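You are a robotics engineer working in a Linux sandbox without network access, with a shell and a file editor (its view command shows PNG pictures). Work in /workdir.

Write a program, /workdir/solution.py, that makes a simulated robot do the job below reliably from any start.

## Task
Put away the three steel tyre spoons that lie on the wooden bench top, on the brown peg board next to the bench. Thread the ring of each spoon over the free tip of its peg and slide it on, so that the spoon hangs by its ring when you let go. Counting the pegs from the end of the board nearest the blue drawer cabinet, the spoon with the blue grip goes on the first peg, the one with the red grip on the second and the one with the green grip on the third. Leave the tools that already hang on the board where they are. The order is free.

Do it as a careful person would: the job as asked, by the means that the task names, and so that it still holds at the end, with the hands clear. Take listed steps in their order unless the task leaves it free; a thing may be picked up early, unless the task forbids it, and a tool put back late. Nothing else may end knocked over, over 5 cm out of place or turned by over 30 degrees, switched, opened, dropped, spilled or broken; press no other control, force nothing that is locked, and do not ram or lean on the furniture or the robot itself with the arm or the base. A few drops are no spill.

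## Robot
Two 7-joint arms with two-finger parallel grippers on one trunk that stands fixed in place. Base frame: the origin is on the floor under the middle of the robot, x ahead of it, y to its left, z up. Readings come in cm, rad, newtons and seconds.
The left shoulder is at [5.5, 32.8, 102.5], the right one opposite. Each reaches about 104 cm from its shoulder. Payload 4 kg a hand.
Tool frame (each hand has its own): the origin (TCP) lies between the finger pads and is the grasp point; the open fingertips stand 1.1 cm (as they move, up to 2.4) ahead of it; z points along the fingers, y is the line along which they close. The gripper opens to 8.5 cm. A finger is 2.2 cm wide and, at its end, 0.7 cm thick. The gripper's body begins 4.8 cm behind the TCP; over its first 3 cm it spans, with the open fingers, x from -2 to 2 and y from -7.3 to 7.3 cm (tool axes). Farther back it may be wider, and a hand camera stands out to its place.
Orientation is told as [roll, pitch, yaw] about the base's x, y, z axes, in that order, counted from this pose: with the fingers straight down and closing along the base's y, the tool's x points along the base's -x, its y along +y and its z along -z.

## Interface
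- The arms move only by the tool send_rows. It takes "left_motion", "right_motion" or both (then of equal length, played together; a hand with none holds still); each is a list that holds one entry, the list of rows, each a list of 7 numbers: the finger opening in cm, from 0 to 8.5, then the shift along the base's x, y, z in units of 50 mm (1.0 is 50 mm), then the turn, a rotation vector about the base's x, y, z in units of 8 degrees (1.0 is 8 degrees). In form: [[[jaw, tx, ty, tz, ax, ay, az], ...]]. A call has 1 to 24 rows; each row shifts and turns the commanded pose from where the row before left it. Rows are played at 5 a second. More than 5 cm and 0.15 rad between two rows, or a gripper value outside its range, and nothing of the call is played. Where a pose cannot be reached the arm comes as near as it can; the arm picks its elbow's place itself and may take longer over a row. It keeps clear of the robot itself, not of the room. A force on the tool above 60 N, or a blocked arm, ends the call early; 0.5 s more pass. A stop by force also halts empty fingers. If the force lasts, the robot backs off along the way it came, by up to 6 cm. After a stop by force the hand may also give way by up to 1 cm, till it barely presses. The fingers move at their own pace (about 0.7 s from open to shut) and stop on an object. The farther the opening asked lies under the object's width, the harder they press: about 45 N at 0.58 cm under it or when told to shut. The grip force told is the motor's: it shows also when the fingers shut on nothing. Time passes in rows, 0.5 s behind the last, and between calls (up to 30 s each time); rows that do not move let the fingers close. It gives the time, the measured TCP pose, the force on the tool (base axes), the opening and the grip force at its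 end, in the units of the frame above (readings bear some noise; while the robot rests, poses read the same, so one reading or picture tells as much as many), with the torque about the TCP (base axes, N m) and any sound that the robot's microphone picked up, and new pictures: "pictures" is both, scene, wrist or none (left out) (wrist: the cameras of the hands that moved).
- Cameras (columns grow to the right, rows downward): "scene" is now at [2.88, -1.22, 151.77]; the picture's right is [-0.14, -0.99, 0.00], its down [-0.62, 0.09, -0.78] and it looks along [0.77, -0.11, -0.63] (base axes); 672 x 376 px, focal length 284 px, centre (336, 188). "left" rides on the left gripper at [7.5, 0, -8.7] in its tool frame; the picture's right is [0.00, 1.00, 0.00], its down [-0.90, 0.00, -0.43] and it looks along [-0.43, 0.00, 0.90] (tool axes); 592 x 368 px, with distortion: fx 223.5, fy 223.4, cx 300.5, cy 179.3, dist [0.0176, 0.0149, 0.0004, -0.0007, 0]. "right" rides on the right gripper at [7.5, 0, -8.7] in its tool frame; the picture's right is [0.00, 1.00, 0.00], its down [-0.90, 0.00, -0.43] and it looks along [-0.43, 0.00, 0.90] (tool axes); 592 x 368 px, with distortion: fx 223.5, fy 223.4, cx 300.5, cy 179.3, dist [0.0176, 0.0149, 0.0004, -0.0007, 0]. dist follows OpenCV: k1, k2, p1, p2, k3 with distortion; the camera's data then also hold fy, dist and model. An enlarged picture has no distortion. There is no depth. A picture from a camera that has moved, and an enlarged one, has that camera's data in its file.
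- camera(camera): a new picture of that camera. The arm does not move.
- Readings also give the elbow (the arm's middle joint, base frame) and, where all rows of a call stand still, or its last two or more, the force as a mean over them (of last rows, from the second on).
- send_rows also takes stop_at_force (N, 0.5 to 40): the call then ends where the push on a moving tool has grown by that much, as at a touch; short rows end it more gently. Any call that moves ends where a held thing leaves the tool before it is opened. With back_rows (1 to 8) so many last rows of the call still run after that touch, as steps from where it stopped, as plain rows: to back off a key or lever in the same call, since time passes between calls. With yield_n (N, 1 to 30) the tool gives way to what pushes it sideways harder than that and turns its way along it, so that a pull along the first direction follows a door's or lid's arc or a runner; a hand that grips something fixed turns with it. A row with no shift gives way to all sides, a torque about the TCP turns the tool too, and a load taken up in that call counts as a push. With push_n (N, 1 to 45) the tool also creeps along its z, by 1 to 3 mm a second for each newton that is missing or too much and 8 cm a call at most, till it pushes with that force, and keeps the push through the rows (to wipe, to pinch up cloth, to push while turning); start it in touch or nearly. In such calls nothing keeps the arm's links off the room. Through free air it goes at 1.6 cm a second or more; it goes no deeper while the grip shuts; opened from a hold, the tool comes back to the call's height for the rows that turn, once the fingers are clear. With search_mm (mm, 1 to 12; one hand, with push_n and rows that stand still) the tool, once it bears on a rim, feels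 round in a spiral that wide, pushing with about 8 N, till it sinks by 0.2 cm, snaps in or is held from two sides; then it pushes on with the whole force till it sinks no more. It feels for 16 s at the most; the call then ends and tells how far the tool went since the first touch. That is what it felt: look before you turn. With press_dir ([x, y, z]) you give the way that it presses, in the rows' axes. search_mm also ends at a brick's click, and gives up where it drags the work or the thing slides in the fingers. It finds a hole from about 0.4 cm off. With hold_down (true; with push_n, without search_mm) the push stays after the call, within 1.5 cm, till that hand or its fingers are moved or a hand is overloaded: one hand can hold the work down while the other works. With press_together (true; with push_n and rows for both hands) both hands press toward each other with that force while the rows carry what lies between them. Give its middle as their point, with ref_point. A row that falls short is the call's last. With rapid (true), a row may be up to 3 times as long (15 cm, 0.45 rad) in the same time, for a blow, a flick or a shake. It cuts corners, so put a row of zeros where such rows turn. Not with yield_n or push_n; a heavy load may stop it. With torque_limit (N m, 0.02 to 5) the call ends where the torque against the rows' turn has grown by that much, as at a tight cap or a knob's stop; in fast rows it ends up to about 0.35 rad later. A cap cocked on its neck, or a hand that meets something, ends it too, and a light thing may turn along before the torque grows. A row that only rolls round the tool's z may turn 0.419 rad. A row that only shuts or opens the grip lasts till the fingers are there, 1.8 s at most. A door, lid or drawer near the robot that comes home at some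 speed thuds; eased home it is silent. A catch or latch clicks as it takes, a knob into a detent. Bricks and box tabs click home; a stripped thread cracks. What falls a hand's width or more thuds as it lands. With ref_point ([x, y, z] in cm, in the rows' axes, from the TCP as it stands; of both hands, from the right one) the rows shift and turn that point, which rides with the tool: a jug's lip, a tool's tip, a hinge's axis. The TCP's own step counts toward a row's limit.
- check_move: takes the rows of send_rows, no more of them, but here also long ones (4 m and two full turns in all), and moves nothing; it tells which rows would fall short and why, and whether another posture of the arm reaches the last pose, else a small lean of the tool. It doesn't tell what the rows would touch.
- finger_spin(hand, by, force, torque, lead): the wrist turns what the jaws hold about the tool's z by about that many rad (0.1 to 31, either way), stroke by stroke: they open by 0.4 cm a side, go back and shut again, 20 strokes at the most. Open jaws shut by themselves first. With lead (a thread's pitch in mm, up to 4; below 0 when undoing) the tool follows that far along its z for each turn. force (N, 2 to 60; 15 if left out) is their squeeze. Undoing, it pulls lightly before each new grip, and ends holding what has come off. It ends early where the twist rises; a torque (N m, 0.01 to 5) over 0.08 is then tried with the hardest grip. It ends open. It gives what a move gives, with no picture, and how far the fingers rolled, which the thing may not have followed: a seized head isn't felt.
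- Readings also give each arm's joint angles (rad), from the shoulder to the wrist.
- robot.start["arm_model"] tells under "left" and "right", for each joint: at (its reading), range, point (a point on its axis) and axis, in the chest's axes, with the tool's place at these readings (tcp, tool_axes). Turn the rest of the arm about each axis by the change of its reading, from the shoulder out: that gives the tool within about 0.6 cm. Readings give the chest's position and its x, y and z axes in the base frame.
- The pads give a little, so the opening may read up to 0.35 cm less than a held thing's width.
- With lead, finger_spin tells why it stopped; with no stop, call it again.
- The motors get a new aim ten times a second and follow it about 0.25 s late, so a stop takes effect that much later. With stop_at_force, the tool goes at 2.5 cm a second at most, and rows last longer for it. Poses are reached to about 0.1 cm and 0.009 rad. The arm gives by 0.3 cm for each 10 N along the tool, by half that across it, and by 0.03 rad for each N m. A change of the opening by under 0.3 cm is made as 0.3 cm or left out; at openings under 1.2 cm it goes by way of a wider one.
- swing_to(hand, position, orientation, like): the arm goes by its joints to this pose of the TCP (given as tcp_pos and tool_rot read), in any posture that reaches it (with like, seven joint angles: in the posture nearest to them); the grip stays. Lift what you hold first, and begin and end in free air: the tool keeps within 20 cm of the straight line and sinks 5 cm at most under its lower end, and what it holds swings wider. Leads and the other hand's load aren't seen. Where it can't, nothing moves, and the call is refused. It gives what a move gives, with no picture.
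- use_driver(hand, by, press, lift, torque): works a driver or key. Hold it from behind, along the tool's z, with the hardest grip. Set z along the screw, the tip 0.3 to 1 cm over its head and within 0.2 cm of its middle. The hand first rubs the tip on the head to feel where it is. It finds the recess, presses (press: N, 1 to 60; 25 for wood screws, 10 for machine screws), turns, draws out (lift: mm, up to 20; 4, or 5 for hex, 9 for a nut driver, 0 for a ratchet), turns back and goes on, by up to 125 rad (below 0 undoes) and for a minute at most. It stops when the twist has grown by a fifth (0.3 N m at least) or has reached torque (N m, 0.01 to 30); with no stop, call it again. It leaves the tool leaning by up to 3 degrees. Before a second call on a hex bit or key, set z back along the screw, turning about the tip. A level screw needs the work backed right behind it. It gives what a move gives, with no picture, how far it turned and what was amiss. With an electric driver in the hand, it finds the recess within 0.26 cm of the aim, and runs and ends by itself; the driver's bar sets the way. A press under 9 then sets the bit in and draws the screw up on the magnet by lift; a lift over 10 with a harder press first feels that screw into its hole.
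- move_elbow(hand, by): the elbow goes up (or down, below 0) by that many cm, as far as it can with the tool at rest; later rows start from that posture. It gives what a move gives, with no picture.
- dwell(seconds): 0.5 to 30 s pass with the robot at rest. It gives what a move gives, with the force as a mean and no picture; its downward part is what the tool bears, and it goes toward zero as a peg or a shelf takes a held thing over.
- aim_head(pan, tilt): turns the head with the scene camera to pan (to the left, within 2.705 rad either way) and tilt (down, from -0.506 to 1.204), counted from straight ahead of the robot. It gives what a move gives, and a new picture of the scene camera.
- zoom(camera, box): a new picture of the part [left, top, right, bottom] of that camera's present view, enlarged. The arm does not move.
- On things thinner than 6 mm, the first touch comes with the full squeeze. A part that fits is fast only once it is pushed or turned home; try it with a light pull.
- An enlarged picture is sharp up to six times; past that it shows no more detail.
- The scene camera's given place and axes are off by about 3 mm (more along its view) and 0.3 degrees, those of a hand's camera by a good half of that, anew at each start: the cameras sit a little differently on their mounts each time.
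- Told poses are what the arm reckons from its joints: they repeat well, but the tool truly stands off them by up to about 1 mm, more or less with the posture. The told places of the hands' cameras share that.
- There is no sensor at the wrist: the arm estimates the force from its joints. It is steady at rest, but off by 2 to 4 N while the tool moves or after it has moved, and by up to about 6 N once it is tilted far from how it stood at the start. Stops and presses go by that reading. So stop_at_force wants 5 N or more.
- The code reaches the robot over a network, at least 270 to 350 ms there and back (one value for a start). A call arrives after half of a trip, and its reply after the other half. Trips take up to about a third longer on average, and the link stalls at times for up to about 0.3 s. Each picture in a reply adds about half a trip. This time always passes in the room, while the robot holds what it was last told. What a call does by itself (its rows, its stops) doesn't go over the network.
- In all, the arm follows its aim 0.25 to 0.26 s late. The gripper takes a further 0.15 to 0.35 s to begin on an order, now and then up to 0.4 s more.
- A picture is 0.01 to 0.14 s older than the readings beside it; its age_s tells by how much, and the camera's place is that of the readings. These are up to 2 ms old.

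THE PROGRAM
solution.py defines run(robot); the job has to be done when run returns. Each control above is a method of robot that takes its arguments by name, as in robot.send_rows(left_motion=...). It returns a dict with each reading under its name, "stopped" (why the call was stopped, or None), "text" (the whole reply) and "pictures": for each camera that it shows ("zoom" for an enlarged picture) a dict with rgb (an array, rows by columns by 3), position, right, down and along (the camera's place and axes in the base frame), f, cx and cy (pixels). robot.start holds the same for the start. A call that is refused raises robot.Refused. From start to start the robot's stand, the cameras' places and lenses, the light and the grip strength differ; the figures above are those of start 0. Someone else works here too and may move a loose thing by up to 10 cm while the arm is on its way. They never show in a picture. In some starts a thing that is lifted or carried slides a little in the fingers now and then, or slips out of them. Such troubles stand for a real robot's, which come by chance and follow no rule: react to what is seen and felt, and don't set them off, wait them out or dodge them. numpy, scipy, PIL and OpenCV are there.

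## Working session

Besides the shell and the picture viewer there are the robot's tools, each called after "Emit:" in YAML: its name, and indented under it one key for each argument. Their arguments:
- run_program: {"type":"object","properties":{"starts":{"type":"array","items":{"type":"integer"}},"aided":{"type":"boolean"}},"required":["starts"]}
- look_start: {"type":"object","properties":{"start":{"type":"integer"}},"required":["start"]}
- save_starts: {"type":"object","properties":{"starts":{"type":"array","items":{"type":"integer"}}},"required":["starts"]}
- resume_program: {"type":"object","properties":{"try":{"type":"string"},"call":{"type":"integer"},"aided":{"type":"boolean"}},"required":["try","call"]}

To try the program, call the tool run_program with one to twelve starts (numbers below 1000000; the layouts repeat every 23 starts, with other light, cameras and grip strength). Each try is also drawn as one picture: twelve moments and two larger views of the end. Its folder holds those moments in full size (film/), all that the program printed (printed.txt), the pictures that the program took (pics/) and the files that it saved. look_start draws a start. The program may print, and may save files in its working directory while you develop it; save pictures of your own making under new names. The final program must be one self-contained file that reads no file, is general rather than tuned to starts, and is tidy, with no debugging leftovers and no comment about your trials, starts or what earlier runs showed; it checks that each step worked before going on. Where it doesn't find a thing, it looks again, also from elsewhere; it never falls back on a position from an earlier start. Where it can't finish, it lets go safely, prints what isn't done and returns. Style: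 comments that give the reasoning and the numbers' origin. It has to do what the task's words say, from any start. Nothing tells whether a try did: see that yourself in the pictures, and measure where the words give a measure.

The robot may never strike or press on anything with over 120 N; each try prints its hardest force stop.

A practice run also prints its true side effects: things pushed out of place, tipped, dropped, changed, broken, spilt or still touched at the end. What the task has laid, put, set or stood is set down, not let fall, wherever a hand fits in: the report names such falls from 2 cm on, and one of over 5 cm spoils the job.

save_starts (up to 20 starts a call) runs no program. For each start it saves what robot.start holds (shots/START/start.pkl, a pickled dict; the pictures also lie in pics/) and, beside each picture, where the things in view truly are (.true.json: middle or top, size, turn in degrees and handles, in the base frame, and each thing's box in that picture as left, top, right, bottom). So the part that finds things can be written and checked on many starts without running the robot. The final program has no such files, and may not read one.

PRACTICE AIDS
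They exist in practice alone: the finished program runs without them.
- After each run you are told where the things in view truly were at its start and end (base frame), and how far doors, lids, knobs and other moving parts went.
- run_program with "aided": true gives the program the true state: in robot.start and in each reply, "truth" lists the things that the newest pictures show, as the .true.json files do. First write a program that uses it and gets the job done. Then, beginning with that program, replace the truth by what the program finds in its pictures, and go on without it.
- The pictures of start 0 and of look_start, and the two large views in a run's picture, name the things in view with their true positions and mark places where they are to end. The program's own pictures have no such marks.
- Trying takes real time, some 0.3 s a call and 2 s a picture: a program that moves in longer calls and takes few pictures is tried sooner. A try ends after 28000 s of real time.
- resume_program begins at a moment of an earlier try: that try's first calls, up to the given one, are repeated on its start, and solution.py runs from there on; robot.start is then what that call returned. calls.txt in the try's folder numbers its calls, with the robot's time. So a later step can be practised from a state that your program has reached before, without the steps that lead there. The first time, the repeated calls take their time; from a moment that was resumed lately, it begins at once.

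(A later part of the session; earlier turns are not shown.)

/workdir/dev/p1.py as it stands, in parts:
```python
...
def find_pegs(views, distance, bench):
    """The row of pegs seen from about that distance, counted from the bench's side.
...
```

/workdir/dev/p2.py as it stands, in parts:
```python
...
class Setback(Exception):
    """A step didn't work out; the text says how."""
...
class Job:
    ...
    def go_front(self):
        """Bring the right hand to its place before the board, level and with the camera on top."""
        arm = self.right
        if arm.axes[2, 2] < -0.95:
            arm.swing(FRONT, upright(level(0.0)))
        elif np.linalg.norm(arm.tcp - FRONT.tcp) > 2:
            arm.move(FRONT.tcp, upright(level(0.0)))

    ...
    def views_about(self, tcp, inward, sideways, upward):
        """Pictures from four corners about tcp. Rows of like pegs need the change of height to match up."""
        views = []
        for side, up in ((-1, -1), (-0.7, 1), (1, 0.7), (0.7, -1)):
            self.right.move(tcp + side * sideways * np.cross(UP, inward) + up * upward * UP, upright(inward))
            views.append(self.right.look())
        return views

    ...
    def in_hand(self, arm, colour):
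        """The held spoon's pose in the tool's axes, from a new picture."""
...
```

```bash
cd /workdir && cat dev/p2.py
```

```text
# --------------------------------------------------------------------------------------- motion

class Setback(Exception):
    """A step didn't work out; the text says how."""


class Link:
    """The robot's controls, with the newest readings kept."""

    def __init__(self, robot):
        self.robot = robot
        self.readings = dict(robot.start)

    def call(self, control, **arguments):
        try:
            reply = getattr(self.robot, control)(**arguments)
        except self.robot.Refused as refusal:
            raise Setback(f"{control} was refused ({refusal})") from None
        self.readings.update(reply)
        return reply

    def view(self, control, picture, **arguments):
        return View(self.call(control, **arguments)["pictures"][picture])


class Arm:
    """One arm: where its tool is, what it can reach, and moves to a given pose."""

    ZERO_AXES = np.diag([-1.0, 1.0, -1.0])      # the tool's axes when roll, pitch and yaw read zero

    def __init__(self, link, side):
        self.link, self.side, self.jaw = link, side, WIDE
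        model = link.readings["arm_model"][side]
        shoulder, elbow, wrist = np.array(model["point"])[[1, 3, 5]]
        self.shoulder = link.readings["chest position"] + shoulder @ np.array(link.readings["chest axes"])
        # 1.5 short of the stretched arm leaves the elbow bent by 0.4 rad.
        self.span = np.linalg.norm(elbow - shoulder) + np.linalg.norm(wrist - elbow) - 1.5
        self.hand_length = np.linalg.norm(model["tcp"] - wrist)

    @property
    def tcp(self):
        return np.array(self.link.readings[f"{self.side}_tcp_pos"], float)

    @property
    def axes(self):
        return Rotation.from_euler("xyz", self.link.readings[f"{self.side}_tool_rot"]).as_matrix() @ self.ZERO_AXES

    @property
    def holding(self):
        """Whether something keeps the shut jaws apart; the grip force shows on nothing too."""
        return self.jaw == 0 and self.link.readings[f"{self.side}_opening"] > 0.3

    def spare_reach(self, tcp):
        """How much farther out than tcp the tool could stand, pointing down."""
        wrist = tcp + self.hand_length * UP - self.shoulder
        return np.sqrt(max(self.span ** 2 - wrist[2] ** 2, 0)) - np.linalg.norm(wrist[:2])

    def within_reach(self, tcp):
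        return tcp + min(self.spare_reach(tcp), 0) * level(heading_of(tcp - self.shoulder))

    def look(self):
        return self.link.view("camera", self.side, camera=self.side)

    def _send(self, shifts, turns, **options):
        rows = np.column_stack([np.full(len(shifts), self.jaw), shifts / 5, np.degrees(turns) / 8])
        return self.link.call("send_rows", **{f"{self.side}_motion": [rows.tolist()]}, **options)["stopped"]

    def set_jaw(self, opening):
        """Open or shut. The still rows let the squeeze build up, or a freed spoon come to rest."""
        self.jaw = opening
        self._send(np.zeros((3, 3)), np.zeros((3, 3)))

    def _go(self, tcp, axes, step, **options):
        """A straight move, eased in and out so as not to jerk a load. Gives the reason if it is stopped."""
        shift, rotation = tcp - self.tcp, Rotation.from_matrix(axes @ self.axes.T).as_rotvec()
        count = int(max(np.linalg.norm(shift) / step, np.linalg.norm(rotation) / 0.12)) + 2
        shares = np.minimum(np.minimum(np.arange(count), np.arange(count)[::-1]) + 1, 2.0)
        shares /= shares.sum()
        for part in np.array_split(shares, -(-count // 24)):
            stopped = self._send(np.outer(part, shift), np.outer(part, rotation), **options)
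            if stopped:
                return stopped
        return None

    def move(self, tcp, axes=None, step=3.5, guard=None):
        """Go to a pose, by step cm a row, giving up at a push of guard newtons."""
        options = {} if guard is None else {"stop_at_force": guard}
        stopped = self._go(tcp, self.axes if axes is None else axes, step, **options)
        if stopped:
            raise Setback(f"a move was stopped ({stopped})")
        if np.linalg.norm(self.tcp - tcp) > 1.0:
            raise Setback(f"the {self.side} hand fell short of its aim")

    def feel(self, shift, step):
        """Creep along shift until the tool touches; 6 N is just above the force reading's drift."""
        return self._go(self.tcp + shift, self.axes, step, stop_at_force=6) is not None

    def travel(self, tcp, heading):
        """Move with the tool down, and turn it the way round that the last joint's range allows."""
        def unwound(place, angle):
            outward = heading_of(place - self.shoulder)
            return outward + wrap(angle - outward)

        now, goal = unwound(self.tcp, heading_of(self.axes[:, 0])), unwound(tcp, heading)
        if abs(goal - now) > 2.5:
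            self.move((self.tcp + tcp) / 2, flat((now + goal) / 2))
        self.move(tcp, flat(goal))

    def swing(self, station, axes):
        with warnings.catch_warnings():
            # With the tool level, roll and yaw share an axis; any split between them is right.
            warnings.simplefilter("ignore")
            angles = Rotation.from_matrix(axes @ self.ZERO_AXES).as_euler("xyz")
        stopped = self.link.call("swing_to", hand=self.side, position=station.tcp.tolist(),
                                 orientation=angles.tolist(), like=station.posture)["stopped"]
        if stopped:
            raise Setback(f"a swing was stopped ({stopped})")


# ------------------------------------------------------------------------------------------ job

def grip_middle(spoon):
    return spoon.ring - spoon.axes[:, 0] * (GRIP_FROM + GRIP_TO) / 2


def grasp_point(spoon, hold):
    return spoon.ring - hold * spoon.axes[:, 0] + PAD_AHEAD * UP


def tilt_of(held):
    """How far a spoon, given in the tool's axes, has tipped with its blade away from the hand."""
    return np.arctan2(-held.axes[2, 0], held.axes[0, 0])


class Job:
    def __init__(self, robot):
        self.link = Link(robot)
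        self.right, self.left = Arm(self.link, "right"), Arm(self.link, "left")
        self.heights = (65.0, 105.0)    # of a lying spoon's middle: any work bench, until it is measured
        self.bench_middle = None
        self.bench_view = None
        self.pegs = []
        self.taken_from = None          # where the spoon in the hand lay; it can go back there

    # ---- stations

    def go_home(self, arm):
        """Bring a hand to its place beside the bench, pointing down with the camera ahead."""
        home = HOME[arm.side]
        if arm.axes[2, 2] > -0.95:
            self.go_front()
        elif arm.tcp[2] < self.heights[0] + 11:
            self.rise(arm)
        if arm.axes[2, 2] < -0.95 and np.linalg.norm(arm.tcp - home.tcp) > 2:
            arm.travel(home.tcp, 0.0)
        elif np.trace(arm.axes.T @ flat(0.0)) < 2.99:
            arm.swing(home, flat(0.0))

    def go_front(self):
        """Bring the right hand to its place before the board, level and with the camera on top."""
        arm = self.right
        if arm.axes[2, 2] < -0.95:
            arm.swing(FRONT, upright(level(0.0)))
        elif np.linalg.norm(arm.tcp - FRONT.tcp) > 2:
            arm.move(FRONT.tcp, upright(level(0.0)))

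    def rise(self, arm):
        """Straight up till fingers and spoon are over all that lies about, then on to carrying height."""
        arm.move(arm.tcp + max(self.heights[0] + PAD_AHEAD + 4 - arm.tcp[2], 0) * UP, step=1.5)
        arm.move(arm.within_reach(arm.tcp + 9 * UP))

    # ---- looking

    def locate(self, colour):
        """Find a spoon on the bench with the head, or failing that with the hand from above."""
        for pan in (0.1, 0.6, -0.4):
            view = self.link.view("aim_head", "scene", pan=pan, tilt=0.95)
            if pan == 0.1:
                self.bench_view = view
            spoon = find_spoon(view, colour, self.heights)
            if spoon is not None:
                # Enlarged four times, the grip's size gives its distance to about a centimetre.
                size = np.array(view.rgb.shape[1::-1])
                corner = np.clip(view.pixels(grip_middle(spoon)) - size / 8, 0, size * 0.75).astype(int)
                box = np.r_[corner, corner + size // 4].tolist()
                spoon = self.lying(self.link.view("zoom", "zoom", camera="scene", box=box), colour, self.heights)
            if spoon is not None:
                return spoon
        self.go_home(self.right)
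        for sideways in (15.0, 35.0, 55.0):
            self.right.travel(self.right.within_reach(HOME["right"].tcp + [0, sideways, -3]), 0.0)
            spoon = self.lying(self.right.look(), colour, self.heights)
            if spoon is not None:
                break
        self.go_home(self.right)
        return spoon

    @staticmethod
    def lying(view, colour, heights):
        """The lying spoon with its pose refined by its outline, or None."""
        spoon = find_spoon(view, colour, heights)
        if spoon is None:
            return None
        height_leeway = 0.1 + (heights[1] - heights[0]) / 4
        spoon, shares = fit_spoon(view, colour, spoon, np.array([2, 2, height_leeway, 0.01, 0.01, 0.2]))
        return Spoon(spoon.ring, flat(heading_of(spoon.axes[:, 0]))) if shares["side"] > 0.5 else None

    def bench_top(self, height):
        return BenchTop(self.bench_view, height - GRIP_HALF, self.bench_middle)

    def survey_bench(self):
        spoons = [spoon for spoon in map(self.locate, PEG_OF) if spoon is not None]
        if not spoons:
            raise Setback("no spoon is to be seen on the bench")
        self.bench_middle = np.mean([grip_middle(spoon) for spoon in spoons], axis=0)
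        self.heights = (self.bench_middle[2],) * 2

    def views_about(self, tcp, inward, sideways, upward):
        """Pictures from four corners about tcp. Rows of like pegs need the change of height to match up."""
        views = []
        for side, up in ((-1, -1), (-0.7, 1), (1, 0.7), (0.7, -1)):
            self.right.move(tcp + side * sideways * np.cross(UP, inward) + up * upward * UP, upright(inward))
            views.append(self.right.look())
        return views

    def survey_pegs(self):
        """Find the row of pegs from afar, then count and measure its first three from nearby."""
        self.go_front()
        row = []
        # The camera looks 25 degrees down, and the tips' end faces look up: so from above.
        for heading, offset in ((0.0, [0, 0, 10]), (0.0, [5, -10, 4]), (-0.6, [0, -12, 14]), (0.3, [0, 8, 18])):
            views = self.views_about(FRONT.tcp + offset, level(heading), 7.0, 4.0)
            row, _ = find_pegs(views, 35.0, self.bench_middle)
            if row:
                break
        for standoff in (9.0, 12.0, 15.0, 7.0):
            if not row:
                break
            first, second = row[:2]
            # Before the middle one of the three, or one peg back if the row's beginning was missed.
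            middle = second.tip if standoff == 9.0 else (first.tip + second.tip) / 2
            views = self.views_about(middle - standoff * first.inward - 0.5 * UP, first.inward, 7.0, 2.0)
            near_row, begins = find_pegs(views, standoff + 10.0, self.bench_middle)
            gaps = np.linalg.norm(np.diff([peg.tip for peg in near_row[:3]], axis=0), axis=-1)
            if begins and len(near_row) >= 3 and np.ptp(gaps) < 0.15 * gaps.min():
                self.pegs = near_row[:3]
                return
            row = near_row or row
        raise Setback("the first three pegs of the board were not found")

    def in_hand(self, arm, colour):
        """The held spoon's pose in the tool's axes, from a new picture."""
        for _ in range(2):
            view = arm.look()
            if not arm.holding:
                raise Setback("it slipped out of the fingers")
            spoon = held_spoon(view, colour, arm.tcp, arm.axes)
            if spoon is not None:
                return Spoon((spoon.ring - arm.tcp) @ arm.axes, arm.axes.T @ spoon.axes)
        raise Setback("it doesn't show between the fingers")

    def fit_to_hang(self, colour):
        """The pose in the right hand, provided the spoon can still be hung as it sits there."""
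        held = self.in_hand(self.right, colour)
        # With the ring under 4 from the pads, fingers and peg would come within a centimetre or two.
        if abs(tilt_of(held)) > MOST_TILT or not 4.0 < held.ring[0] < 11.0:
            raise Setback("it has slid too far in the fingers")
        return held

    def hangs(self, colour):
        """Whether the spoon shows upright before the board, with its ring round its peg's rod."""
        peg = self.pegs[PEG_OF[colour]]
        axes = upright(peg.inward)
        rest = peg.tip - (TIP_RISE + HOLE_RADIUS - PEG_RADIUS) * UP
        for sideways in (0.0, 2.0):
            self.right.move(rest - 8 * peg.inward - 6 * UP + sideways * axes[:, 1], axes)
            view = self.right.look()
            for depth in (4.5, 2.5, 6.5):
                guess = Spoon(rest + depth * peg.inward, axes)
                spoon, shares = fit_spoon(view, colour, guess, np.array([0.5, 0.5, 2, 0.1, 0.05, 0.05]))
                miss = (spoon.ring - rest) @ axes
                if min(shares.values()) > 0.5 and np.hypot(*miss[:2]) < 0.6 and TIP_RUN < miss[2] < PEG_LENGTH:
                    return True
        return False

    # ---- at the bench

    @staticmethod
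    def room(arm, top, spoon, hold):
        """The lesser of the hand's gap to the drawers' knobs and the arm's spare reach, at this grasp."""
        tcp = grasp_point(spoon, hold)
        gap = top.to_cabinet(tcp + HAND_OUTLINE @ spoon.axes.T).min() - KNOB_DEPTH
        return min(gap, arm.spare_reach(tcp + 4 * UP) + 1.5)

    def best_hold(self, arm, top, spoon, holds):
        # The head's picture is off by up to about a centimetre at the cabinet; twice that is kept free.
        return next((hold for hold in holds if self.room(arm, top, spoon, hold) > 2.0), None)

    def still_there(self, arm, colour, spoon):
        """The spoon's pose from close above; someone may have moved it while the hand came down."""
        seen, shares = fit_spoon(arm.look(), colour, spoon, np.array([0.5, 0.5, 0.2, 0.01, 0.01, 0.05]))
        if shares["side"] < 0.5 or shares["end"] < 0.4 or np.linalg.norm(seen.ring - spoon.ring) > 0.7:
            raise Setback("it no longer lies where it did")
        return Spoon(seen.ring, flat(heading_of(seen.axes[:, 0])))

    def grasp(self, arm, colour, spoon, hold):
        """Come down on a lying spoon, looking on the way, and shut the fingers on it."""
        self.go_home(arm)
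        for _ in range(3):
            arm.travel(arm.within_reach(grasp_point(spoon, hold) + 12 * UP), heading_of(spoon.axes[:, 0]))
            expected, spoon = spoon, self.lying(arm.look(), colour, (spoon.ring[2] - 4, spoon.ring[2] + 4))
            if spoon is None:
                raise Setback("it doesn't show under the hand")
            self.heights = (spoon.ring[2],) * 2
            if self.room(arm, self.bench_top(spoon.ring[2]), spoon, hold) < 0.7:
                raise Setback("it now lies where this grasp has no room")
            if np.linalg.norm(spoon.ring - expected.ring) < 2.5:
                break
        # At 2 above the grasp the fingertips still clear anything that lies flat on the bench.
        arm.jaw = NARROW
        arm.move(grasp_point(spoon, hold) + 2 * UP, spoon.axes, guard=15)
        spoon = self.still_there(arm, colour, spoon)
        arm.move(grasp_point(spoon, hold) + 1.2 * UP, spoon.axes)
        # A grip is only 1 thick, so the bench's height is taken by touch. The picture has it to 0.4.
        touched = arm.feel(-2.6 * UP, 0.2)
        height = arm.tcp[2] - TIPS_AHEAD + GRIP_HALF
        if not touched or abs(height - spoon.ring[2]) > 0.7:
            raise Setback("the fingertips didn't meet the bench beside it")
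        arm.move(arm.tcp + TIPS_LIFT * UP)
        spoon = self.still_there(arm, colour, spoon)
        self.heights = (height,) * 2
        self.taken_from = Spoon(np.r_[spoon.ring[:2], height], spoon.axes)
        arm.set_jaw(0.0)
        if not SHAFT_WIDTH - 0.4 < self.link.readings[f"{arm.side}_opening"] < GRIP_WIDTH + 0.4:
            arm.set_jaw(NARROW)
            raise Setback("the fingers didn't shut on it")

    def lay_down(self, arm, colour):
        """Set the held spoon down where it lay, blade first if it has tipped, and let go."""
        try:
            held = self.in_hand(arm, colour)
        except Setback:
            held = Spoon(np.array([HOLDS_TO_HANG[0], 0, PAD_AHEAD]), np.eye(3))
        place, tilt = self.taken_from, max(tilt_of(held), 0)
        hold = held.ring[0] / np.cos(tilt)
        tcp = grasp_point(place, hold)
        # The blade lands on its own spot, and the spoon swivels level about it as the hand sinks.
        blade_down = tcp + (BLADE_END[colour] - hold) * (np.sin(tilt) * UP - (1 - np.cos(tilt)) * place.axes[:, 0])
        if arm.holding:
            arm.travel(arm.within_reach(blade_down + 4 * UP), heading_of(place.axes[:, 0]))
            arm.move(blade_down + UP, guard=15)
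            arm.move(tcp + 0.8 * UP, guard=15)
            arm.feel(-1.5 * UP, 0.2)
        arm.set_jaw(NARROW)

    def free_place(self, arm, top, colour, spoon, hold):
        """The nearest bare place to which arm can move the spoon for the right hand to take it well."""
        outline_points = np.array([[-along, across, 0] for along in np.arange(-2, BLADE_END[colour] + 1)
                                   for across in (-3, -1.5, 0, 1.5, 3)])
        shifts = [np.array([x, y, 0.0]) for x in range(-25, 26) for y in range(-30, 31)]
        for shift in sorted(shifts, key=np.linalg.norm):
            place = Spoon(spoon.ring + shift, spoon.axes)
            if self.room(self.right, top, place, HOLDS_TO_HANG[0]) < 2.5 or self.room(arm, top, place, hold) < 2.0:
                continue
            points = place.ring + outline_points @ spoon.axes.T
            along, across, _ = ((spoon.ring - points) @ spoon.axes).T
            its_own = (np.abs(across) < 2.6) & (along > -2.8) & (along < BLADE_END[colour] + 1)
            if np.all(top.is_bare(points) | its_own):
                return place
        return None

    def shift(self, top, colour, spoon):
        """Move a spoon that lies too near the drawers, or too far left, to where it can be taken."""
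        for arm in (self.right, self.left):
            hold = self.best_hold(arm, top, spoon, HOLDS_TO_SHIFT)
            place = hold and self.free_place(arm, top, colour, spoon, hold)
            if place:
                break
        else:
            raise Setback("neither hand can get at it where it lies")
        self.grasp(arm, colour, spoon, hold)
        # A centimetre and a half clears the bench, and stays under the lowest knobs.
        arm.move(arm.tcp + 1.5 * UP, step=1.0)
        arm.move(arm.tcp + place.ring - spoon.ring, step=1.5)
        self.taken_from = Spoon(self.taken_from.ring + place.ring - spoon.ring, spoon.axes)
        arm.move(arm.tcp - 0.7 * UP, guard=15)
        arm.feel(-1.5 * UP, 0.2)
        arm.set_jaw(NARROW)
        self.clear_away(colour)

    def fetch(self, colour):
        """Pick a spoon off the bench with the right hand and hold it up before the board."""
        for _ in range(3):
            spoon = self.locate(colour)
            if spoon is None:
                raise LookupError
            top = self.bench_top(spoon.ring[2])
            hold = self.best_hold(self.right, top, spoon, HOLDS_TO_HANG)
            if hold:
                break
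            self.go_home(self.right)
            self.shift(top, colour, spoon)
        else:
            raise Setback("it couldn't be brought within reach")
        self.grasp(self.right, colour, spoon, hold)
        self.rise(self.right)
        self.fit_to_hang(colour)
        self.go_home(self.right)
        self.go_front()

    def clear_away(self, colour):
        """Whatever state a step ended in: leave the hands empty, open and off the bench."""
        for arm in (self.left, self.right):
            if arm.holding:
                if arm.axes[2, 2] > -0.95:
                    self.go_home(arm)
                self.lay_down(arm, colour)
            if arm.jaw < NARROW:
                arm.set_jaw(NARROW)
            if np.linalg.norm(arm.tcp - HOME[arm.side].tcp) > 2:
                self.go_home(arm)
            arm.jaw = WIDE

    # ---- at the board

    def bring_ring(self, held, peg, place, **options):
        """Put the ring's middle at place with the spoon upright, however it sits in the fingers."""
        axes = upright(peg.inward) @ turn([0, -tilt_of(held), 0])
        self.right.move(place - axes @ held.ring, axes, **options)

    def ring_miss(self, held, peg, place):
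        """Where the ring is from place: upward, sideways and toward the board."""
        return (self.right.tcp + self.right.axes @ held.ring - place) @ upright(peg.inward)

    def thread(self, colour, peg):
        """Pass the ring over the peg's tip, slide it to the middle of the rod and lower it onto it."""
        # Midway between the heights of tip and rod, the hole clears both by 0.5.
        entry = peg.tip - TIP_RISE / 2 * UP
        before, behind = entry - 2.0 * peg.inward, entry + 2.0 * peg.inward
        middle = peg.tip - TIP_RISE * UP + PEG_LENGTH / 2 * peg.inward
        play = HOLE_RADIUS - PEG_RADIUS
        self.bring_ring(self.fit_to_hang(colour), peg, entry - 8.0 * peg.inward)
        held = self.fit_to_hang(colour)
        for _ in range(6):
            self.bring_ring(held, peg, before, step=1.5)
            held = self.fit_to_hang(colour)
            if np.hypot(*self.ring_miss(held, peg, before)[:2]) > 0.25:
                continue
            try:
                self.bring_ring(held, peg, behind, step=0.5, guard=7)
            except Setback as setback:
                print(f"{colour} spoon, at the peg's tip: {setback}")
            # A ring that meets the tip may tip back in the fingers unfelt, so the picture decides.
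            held = self.fit_to_hang(colour)
            miss = self.ring_miss(held, peg, behind)
            if np.hypot(*miss[:2]) < play + 0.4 and miss[2] > -1.0:
                break
            self.right.move(self.right.tcp - 3.0 * peg.inward, step=0.5)
            held = self.fit_to_hang(colour)
        else:
            raise Setback("its ring didn't go over the peg's tip")
        self.bring_ring(held, peg, middle, step=0.5, guard=10)
        borne = self.right.feel(-(play + 0.7) * UP, 0.1)
        miss = self.ring_miss(self.in_hand(self.right, colour), peg, middle - play * UP)
        if np.hypot(*miss[:2]) > (0.6 if borne else 0.35) or abs(miss[2]) > 2.5:
            raise Setback("its ring didn't come to rest on the peg")

    def unthread(self, colour, peg):
        """Draw the held spoon back from the board, lifting its ring over the tip if it is on the peg."""
        entry = peg.tip - TIP_RISE / 2 * UP
        miss = self.ring_miss(self.in_hand(self.right, colour), peg, entry)
        if miss[2] > -5.0:
            self.right.move(self.right.tcp - upright(peg.inward)[:, :2] @ miss[:2], step=0.3)
            self.right.move(self.right.tcp - (miss[2] + 5.0) * peg.inward, step=0.5, guard=15)

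    def hang(self, colour):
        peg = self.pegs[PEG_OF[colour]]
        try:
            self.thread(colour, peg)
        except Setback as setback:
            if self.right.holding:
                self.unthread(colour, peg)
                raise
            # It may have come loose with its ring already on the peg.
            print(f"{colour} spoon: {setback}")
        self.right.set_jaw(NARROW)
        self.right.move(self.right.tcp - 4 * peg.inward, step=1.0)
        self.right.jaw = WIDE
        if not self.hangs(colour):
            raise Setback("it doesn't hang on its peg")

    def put_away(self, colour):
        """Hang one spoon, beginning afresh from a new look at the bench after each setback."""
        for _ in range(6):
            try:
                self.fetch(colour)
                self.hang(colour)
                self.go_front()
                return
            except Setback as setback:
                print(f"{colour} spoon: {setback}")
                self.clear_away(colour)
            except LookupError:
                print(f"{colour} spoon: it isn't to be seen on the bench")
                return

    def do(self):
        """Gives the colours of the spoons that are seen to hang in the end."""
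        # The left hand only helps out, and keeps out of the right one's way and the head's view.
        self.left.move(HOME["left"].tcp)
        self.right.swing(HOME["right"], flat(0.0))
        self.survey_bench()
        self.survey_pegs()
        self.go_front()
        # Blue goes first since its blade may lie where a finger has to go for the green one.
        for colour in ("blue", "green", "red"):
            self.put_away(colour)
        self.go_front()
        hung = [colour for colour in PEG_OF if self.hangs(colour)]
        self.go_front()
        return hung


def run(robot):
    job = Job(robot)
    try:
        hung = job.do()
    except Setback as setback:
        print(f"Not finished: {setback}")
        return
    for colour in PEG_OF:
        print(f"The {colour} spoon hangs on peg {PEG_OF[colour] + 1}." if colour in hung
              else f"Not done: the {colour} spoon is not on its peg.")
```

```bash
cd /workdir && cat dev/dbg.py dev/build.sh dev/mont.py
```

```text
# ---- development wrapper
import pickle, builtins, time as _time, traceback
_run = run
def _log(*a):
    with open('log.txt', 'a') as f: builtins.print(*a, file=f)
def print(*a):
    _log('>>', *a); builtins.print(*a)
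np.set_printoptions(precision=2, suppress=True, linewidth=170)
def _trace(cls, name):
    f = getattr(cls, name)
    static = isinstance(cls.__dict__[name], staticmethod)
    def g(*a, **k):
        r = f(*a, **k)
        out = r
        if isinstance(r, Spoon): out = ('ring', r.ring, 'u', r.axes[:, 0].round(3))
        _log('   ', name, [x for x in a if isinstance(x, (str, float))], '->', out)
        return r
    setattr(cls, name, staticmethod(g) if static else g)
for _n in ('locate', 'lying', 'in_hand', 'hangs', 'still_there', 'ring_miss', 'best_hold', 'free_place'): _trace(Job, _n)
_fp = find_pegs
def find_pegs(*a):
    r = _fp(*a); _log('    pegs', [p.tip for p in r[0]], r[0][0].inward if r[0] else '', r[1]); return r
_call = Link.call
def _c(self, control, **k):
    r = _call(self, control, **k)
    self.n = getattr(self, 'n', 0) + 1
    h = 'left' if 'left_motion' in k or k.get('hand') == 'left' or k.get('camera') == 'left' else 'right'
    R = self.readings
    _log(self.n, control, h[0], R['time'], R[h + '_tcp_pos'], 'F', R[h + '_contact_force'], 'w', R[h + '_opening'], R[h + '_grip_force'], 'q', np.array(R[h + '_joint angles']), (r.get('stopped') or '')[:110],
         [l for l in r['text'].split('\n') if 'sound' in l or 'hear' in l or 'microph' in l] or '')
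    if r.get('pictures'):
        pickle.dump({**R, **r}, open('%03d.pkl' % self.n, 'wb'))
    return r
Link.call = _c
#!/bin/sh
cd /workdir
if [ "$1" = clean ]; then cat dev/p1.py dev/p2.py > solution.py; else cat dev/p1.py dev/p2.py dev/dbg.py $2 > solution.py; fi
python3 -c "import ast;ast.parse(open('solution.py').read())"
import sys,pickle,numpy as np,cv2,os
from PIL import Image
def mont(files,out,cam='right',cols=3,scale=1):
    ims=[]
    for f in files:
        if f.endswith('.pkl'):
            P=pickle.load(open(f,'rb'))['pictures']
            if cam not in P: continue
            im=P[cam]['rgb'].copy()
        else: im=np.array(Image.open(f).convert('RGB'))
        im=np.ascontiguousarray(im)
        if scale!=1: im=cv2.resize(im,None,fx=scale,fy=scale,interpolation=cv2.INTER_AREA)
        cv2.putText(im,'/'.join(f.split('/')[-3:]).replace('runs/','').replace('pics/','')[:-4],(2,im.shape[0]-6),0,.45,(255,255,0),1); ims.append(im)
    W=max(i.shape[1] for i in ims);H=max(i.shape[0] for i in ims)
    o=np.zeros((H*((len(ims)+cols-1)//cols),W*cols,3),np.uint8)
    for k,i in enumerate(ims): o[H*(k//cols):H*(k//cols)+i.shape[0],W*(k%cols):W*(k%cols)+i.shape[1]]=i
    Image.fromarray(o).save(out)
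if __name__=='__main__':
    mont(sys.argv[5:],sys.argv[1],sys.argv[2],int(sys.argv[3]),float(sys.argv[4]))
```

```bash
cd /workdir && python3 dev/mont.py /tmp/m.png right 2 1 runs/007_start4/019.pkl runs/007_start4/021.pkl runs/007_start4/023.pkl runs/007_start4/025.pkl runs/007_start4/031.pkl runs/007_start4/033.pkl
```

```text
(no output)
```

View /tmp/m.png

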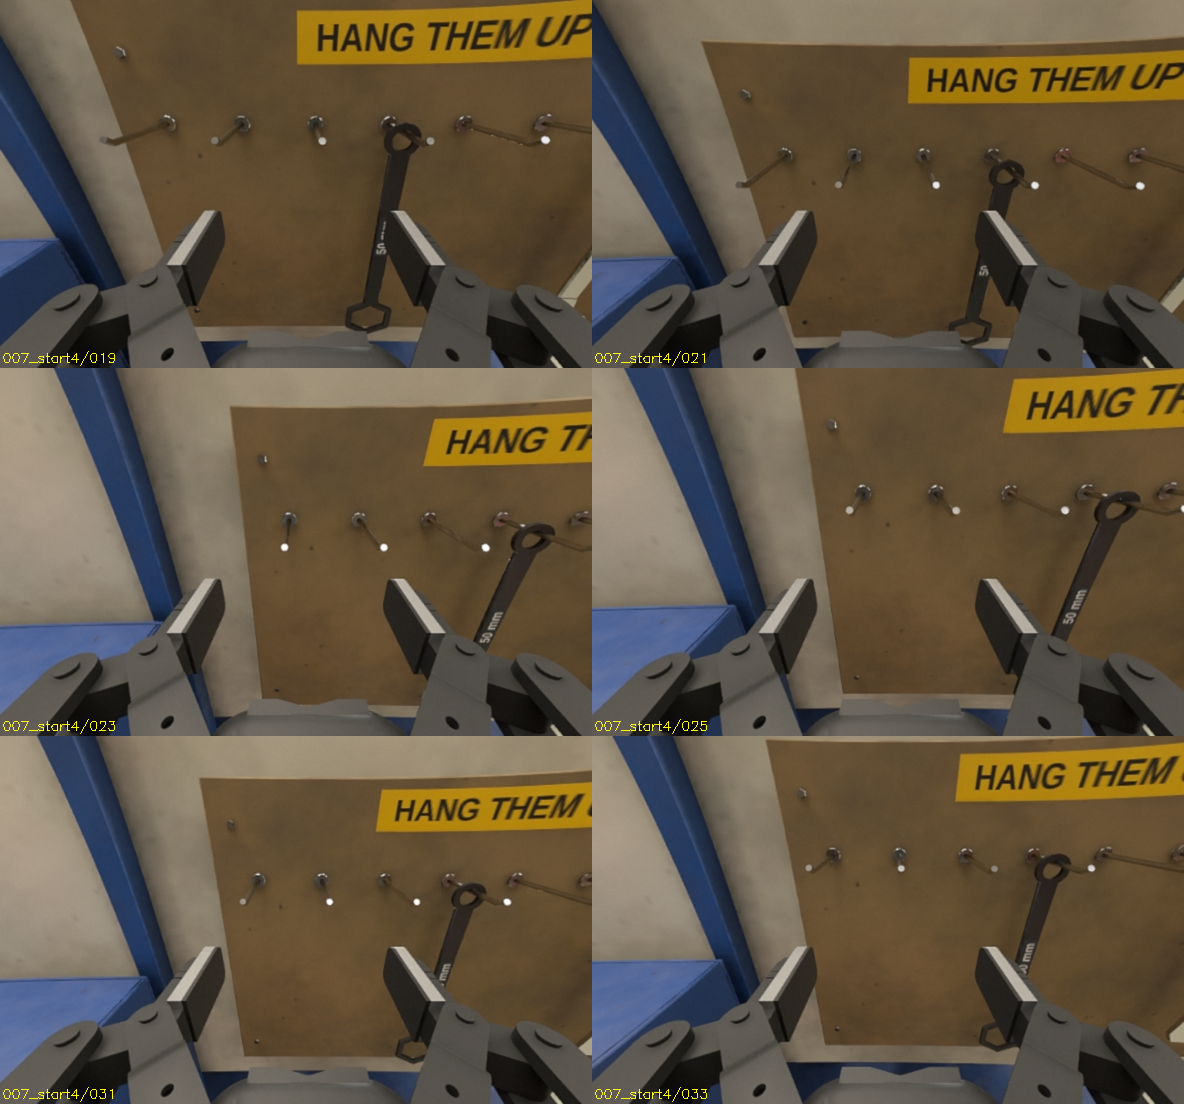

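```bash
cd /workdir && python3 - <<'E'
s=open('dev/p2.py').read()
a=s.index("        for standoff in (9.0, 12.0, 15.0, 7.0):")
b=s.index("    def in_hand(")
new='''        else:
            raise Setback("the row of pegs was not found")
        first, spacing = row[0], row[1].tip - row[0].tip
        # Seen from beyond the second peg, the first tip would show against the wall, so the views keep
        # between the two. Later ones go a peg back, in case the row's beginning was missed from afar.
        for standoff, place in ((9.0, 0.4), (12.0, 0.2), (9.0, -0.6), (12.0, -1.0)):
            views = self.views_about(first.tip + place * spacing - standoff * first.inward, first.inward, 5.0, 3.0)
            row, begins = find_pegs(views, standoff + 10.0, self.bench_middle)
            gaps = np.linalg.norm(np.diff([peg.tip for peg in row[:3]], axis=0), axis=-1)
            if begins and len(row) >= 3 and np.ptp(gaps) < 0.15 * gaps.min():
                self.pegs = row[:3]
                return
        raise Setback("the first three pegs of the board were not found")

'''
s=s[:a]+new+s[b:]
s=s.replace("""        self.go_front()
        row = []
        # The camera looks""","""        self.go_front()
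        # The camera looks""")
open('dev/p2.py','w').write(s)
E
dev/build.sh
```

```text
(no output)
```

Emit:
run_program:
  starts: [4]

```text
start 4: the program ran to its end; ended at 252 s after 129 calls; force stops 0; side effects: none; picture: runs/008_start4/film.png
truly, at the start (base frame, cm): kart tyre spoon middle [28.0, 1.9, 86.5], turned 0.0 degrees; kart tyre spoon middle [35.9, 22.0, 86.5], turned 90.0 degrees; second peg top [75.9, -45.5, 138.3], turned -90.0 degrees; kart tyre spoon middle [43.6, -3.0, 86.5], turned 90.0 degrees; first peg top [75.9, -36.9, 138.3], turned -90.0 degrees; shop rag middle [35.8, 40.2, 86.1], its own corners [[45.7, 29.8, 86.1], [46.3, 49.5, 86.1], [26.4, 50.2, 86.1], [25.8, 30.5, 86.1]], 100% lying open; green valve cap drawer middle [70.3, 31.5, 114.5], slid to 0.0 (shut 0.0, open 14.0); snap-in stem drawer middle [70.3, 31.5, 106.0], slid to 0.0 (shut 0.0, open 14.0); black valve cap drawer middle [70.3, 45.0, 114.5], slid to 0.0 (shut 0.0, open 14.0); seventy millimetre extension drawer middle [70.3, 45.0, 106.0], slid to -0.0 (shut 0.0, open 14.0); wheel bolt middle [69.8, 32.2, 97.8], turned -104.0 degrees; black bolt drawer middle [70.3, 31.5, 97.5], slid to 0.0 (shut 0.0, open 14.0); silver valve cap drawer middle [70.3, 18.0, 114.5], slid to 0.0 (shut 0.0, open 14.0); clamp-in stem drawer middle [70.3, 18.0, 106.0], slid to 0.0 (shut 0.0, open 14.0); wheel bolt middle [69.8, 45.4, 97.8], turned -90.0 degrees; chrome bolt drawer middle [70.3, 45.0, 97.5], slid to 0.0 (shut 0.0, open 14.0)
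truly, at the end (base frame, cm): kart tyre spoon middle [76.0, -54.1, 123.4], turned 90.0 degrees; third peg top [75.9, -54.1, 138.3], turned -90.0 degrees; kart tyre spoon middle [76.0, -45.5, 127.1], turned 90.0 degrees; second peg top [75.9, -45.5, 138.3], turned -90.0 degrees; kart tyre spoon middle [76.2, -36.9, 125.9], turned 90.0 degrees; first peg top [75.9, -36.9, 138.3], turned -90.0 degrees; shop rag middle [35.8, 40.2, 86.1], its own corners [[45.7, 29.8, 86.1], [46.3, 49.5, 86.1], [26.4, 50.2, 86.1], [25.8, 30.5, 86.1]], 100% lying open; hub nut spanner middle [76.5, -62.7, 122.3], turned -90.0 degrees; hub ring middle [33.0, 79.7, 86.5], turned -90.0 degrees; fifty millimetre extension drawer middle [70.3, -9.0, 114.5], slid to 0.0 (shut 0.0, open 14.0); valve extension middle [69.2, -9.0, 113.0], turned -104.0 degrees; black valve cap drawer middle [70.3, 45.0, 114.5], slid to 0.0 (shut 0.0, open 14.0)
truly, parts that move: green valve cap drawer slides from 0 (shut) to 140 (open) mm: 0 at the start, 0 to 0 on the way, 0 at the end; snap-in stem drawer slides from 0 (shut) to 140 (open) mm: 0 at the start, 0 to 0 on the way, 0 at the end; black valve cap drawer slides from 0 (shut) to 140 (open) mm: 0 at the start, 0 to 0 on the way, 0 at the end; seventy millimetre extension drawer slides from 0 (shut) to 140 (open) mm: -0 at the start, -0 to -0 on the way, -0 at the end; black bolt drawer slides from 0 (shut) to 140 (open) mm: 0 at the start, 0 to 0 on the way, 0 at the end; silver valve cap drawer slides from 0 (shut) to 140 (open) mm: 0 at the start, 0 to 0 on the way, 0 at the end; clamp-in stem drawer slides from 0 (shut) to 140 (open) mm: 0 at the start, 0 to 0 on the way, 0 at the end; chrome bolt drawer slides from 0 (shut) to 140 (open) mm: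 0 at the start, 0 to 0 on the way, 0 at the end
The blue spoon hangs on peg 1.
The red spoon hangs on peg 2.
The green spoon hangs on peg 3.
```

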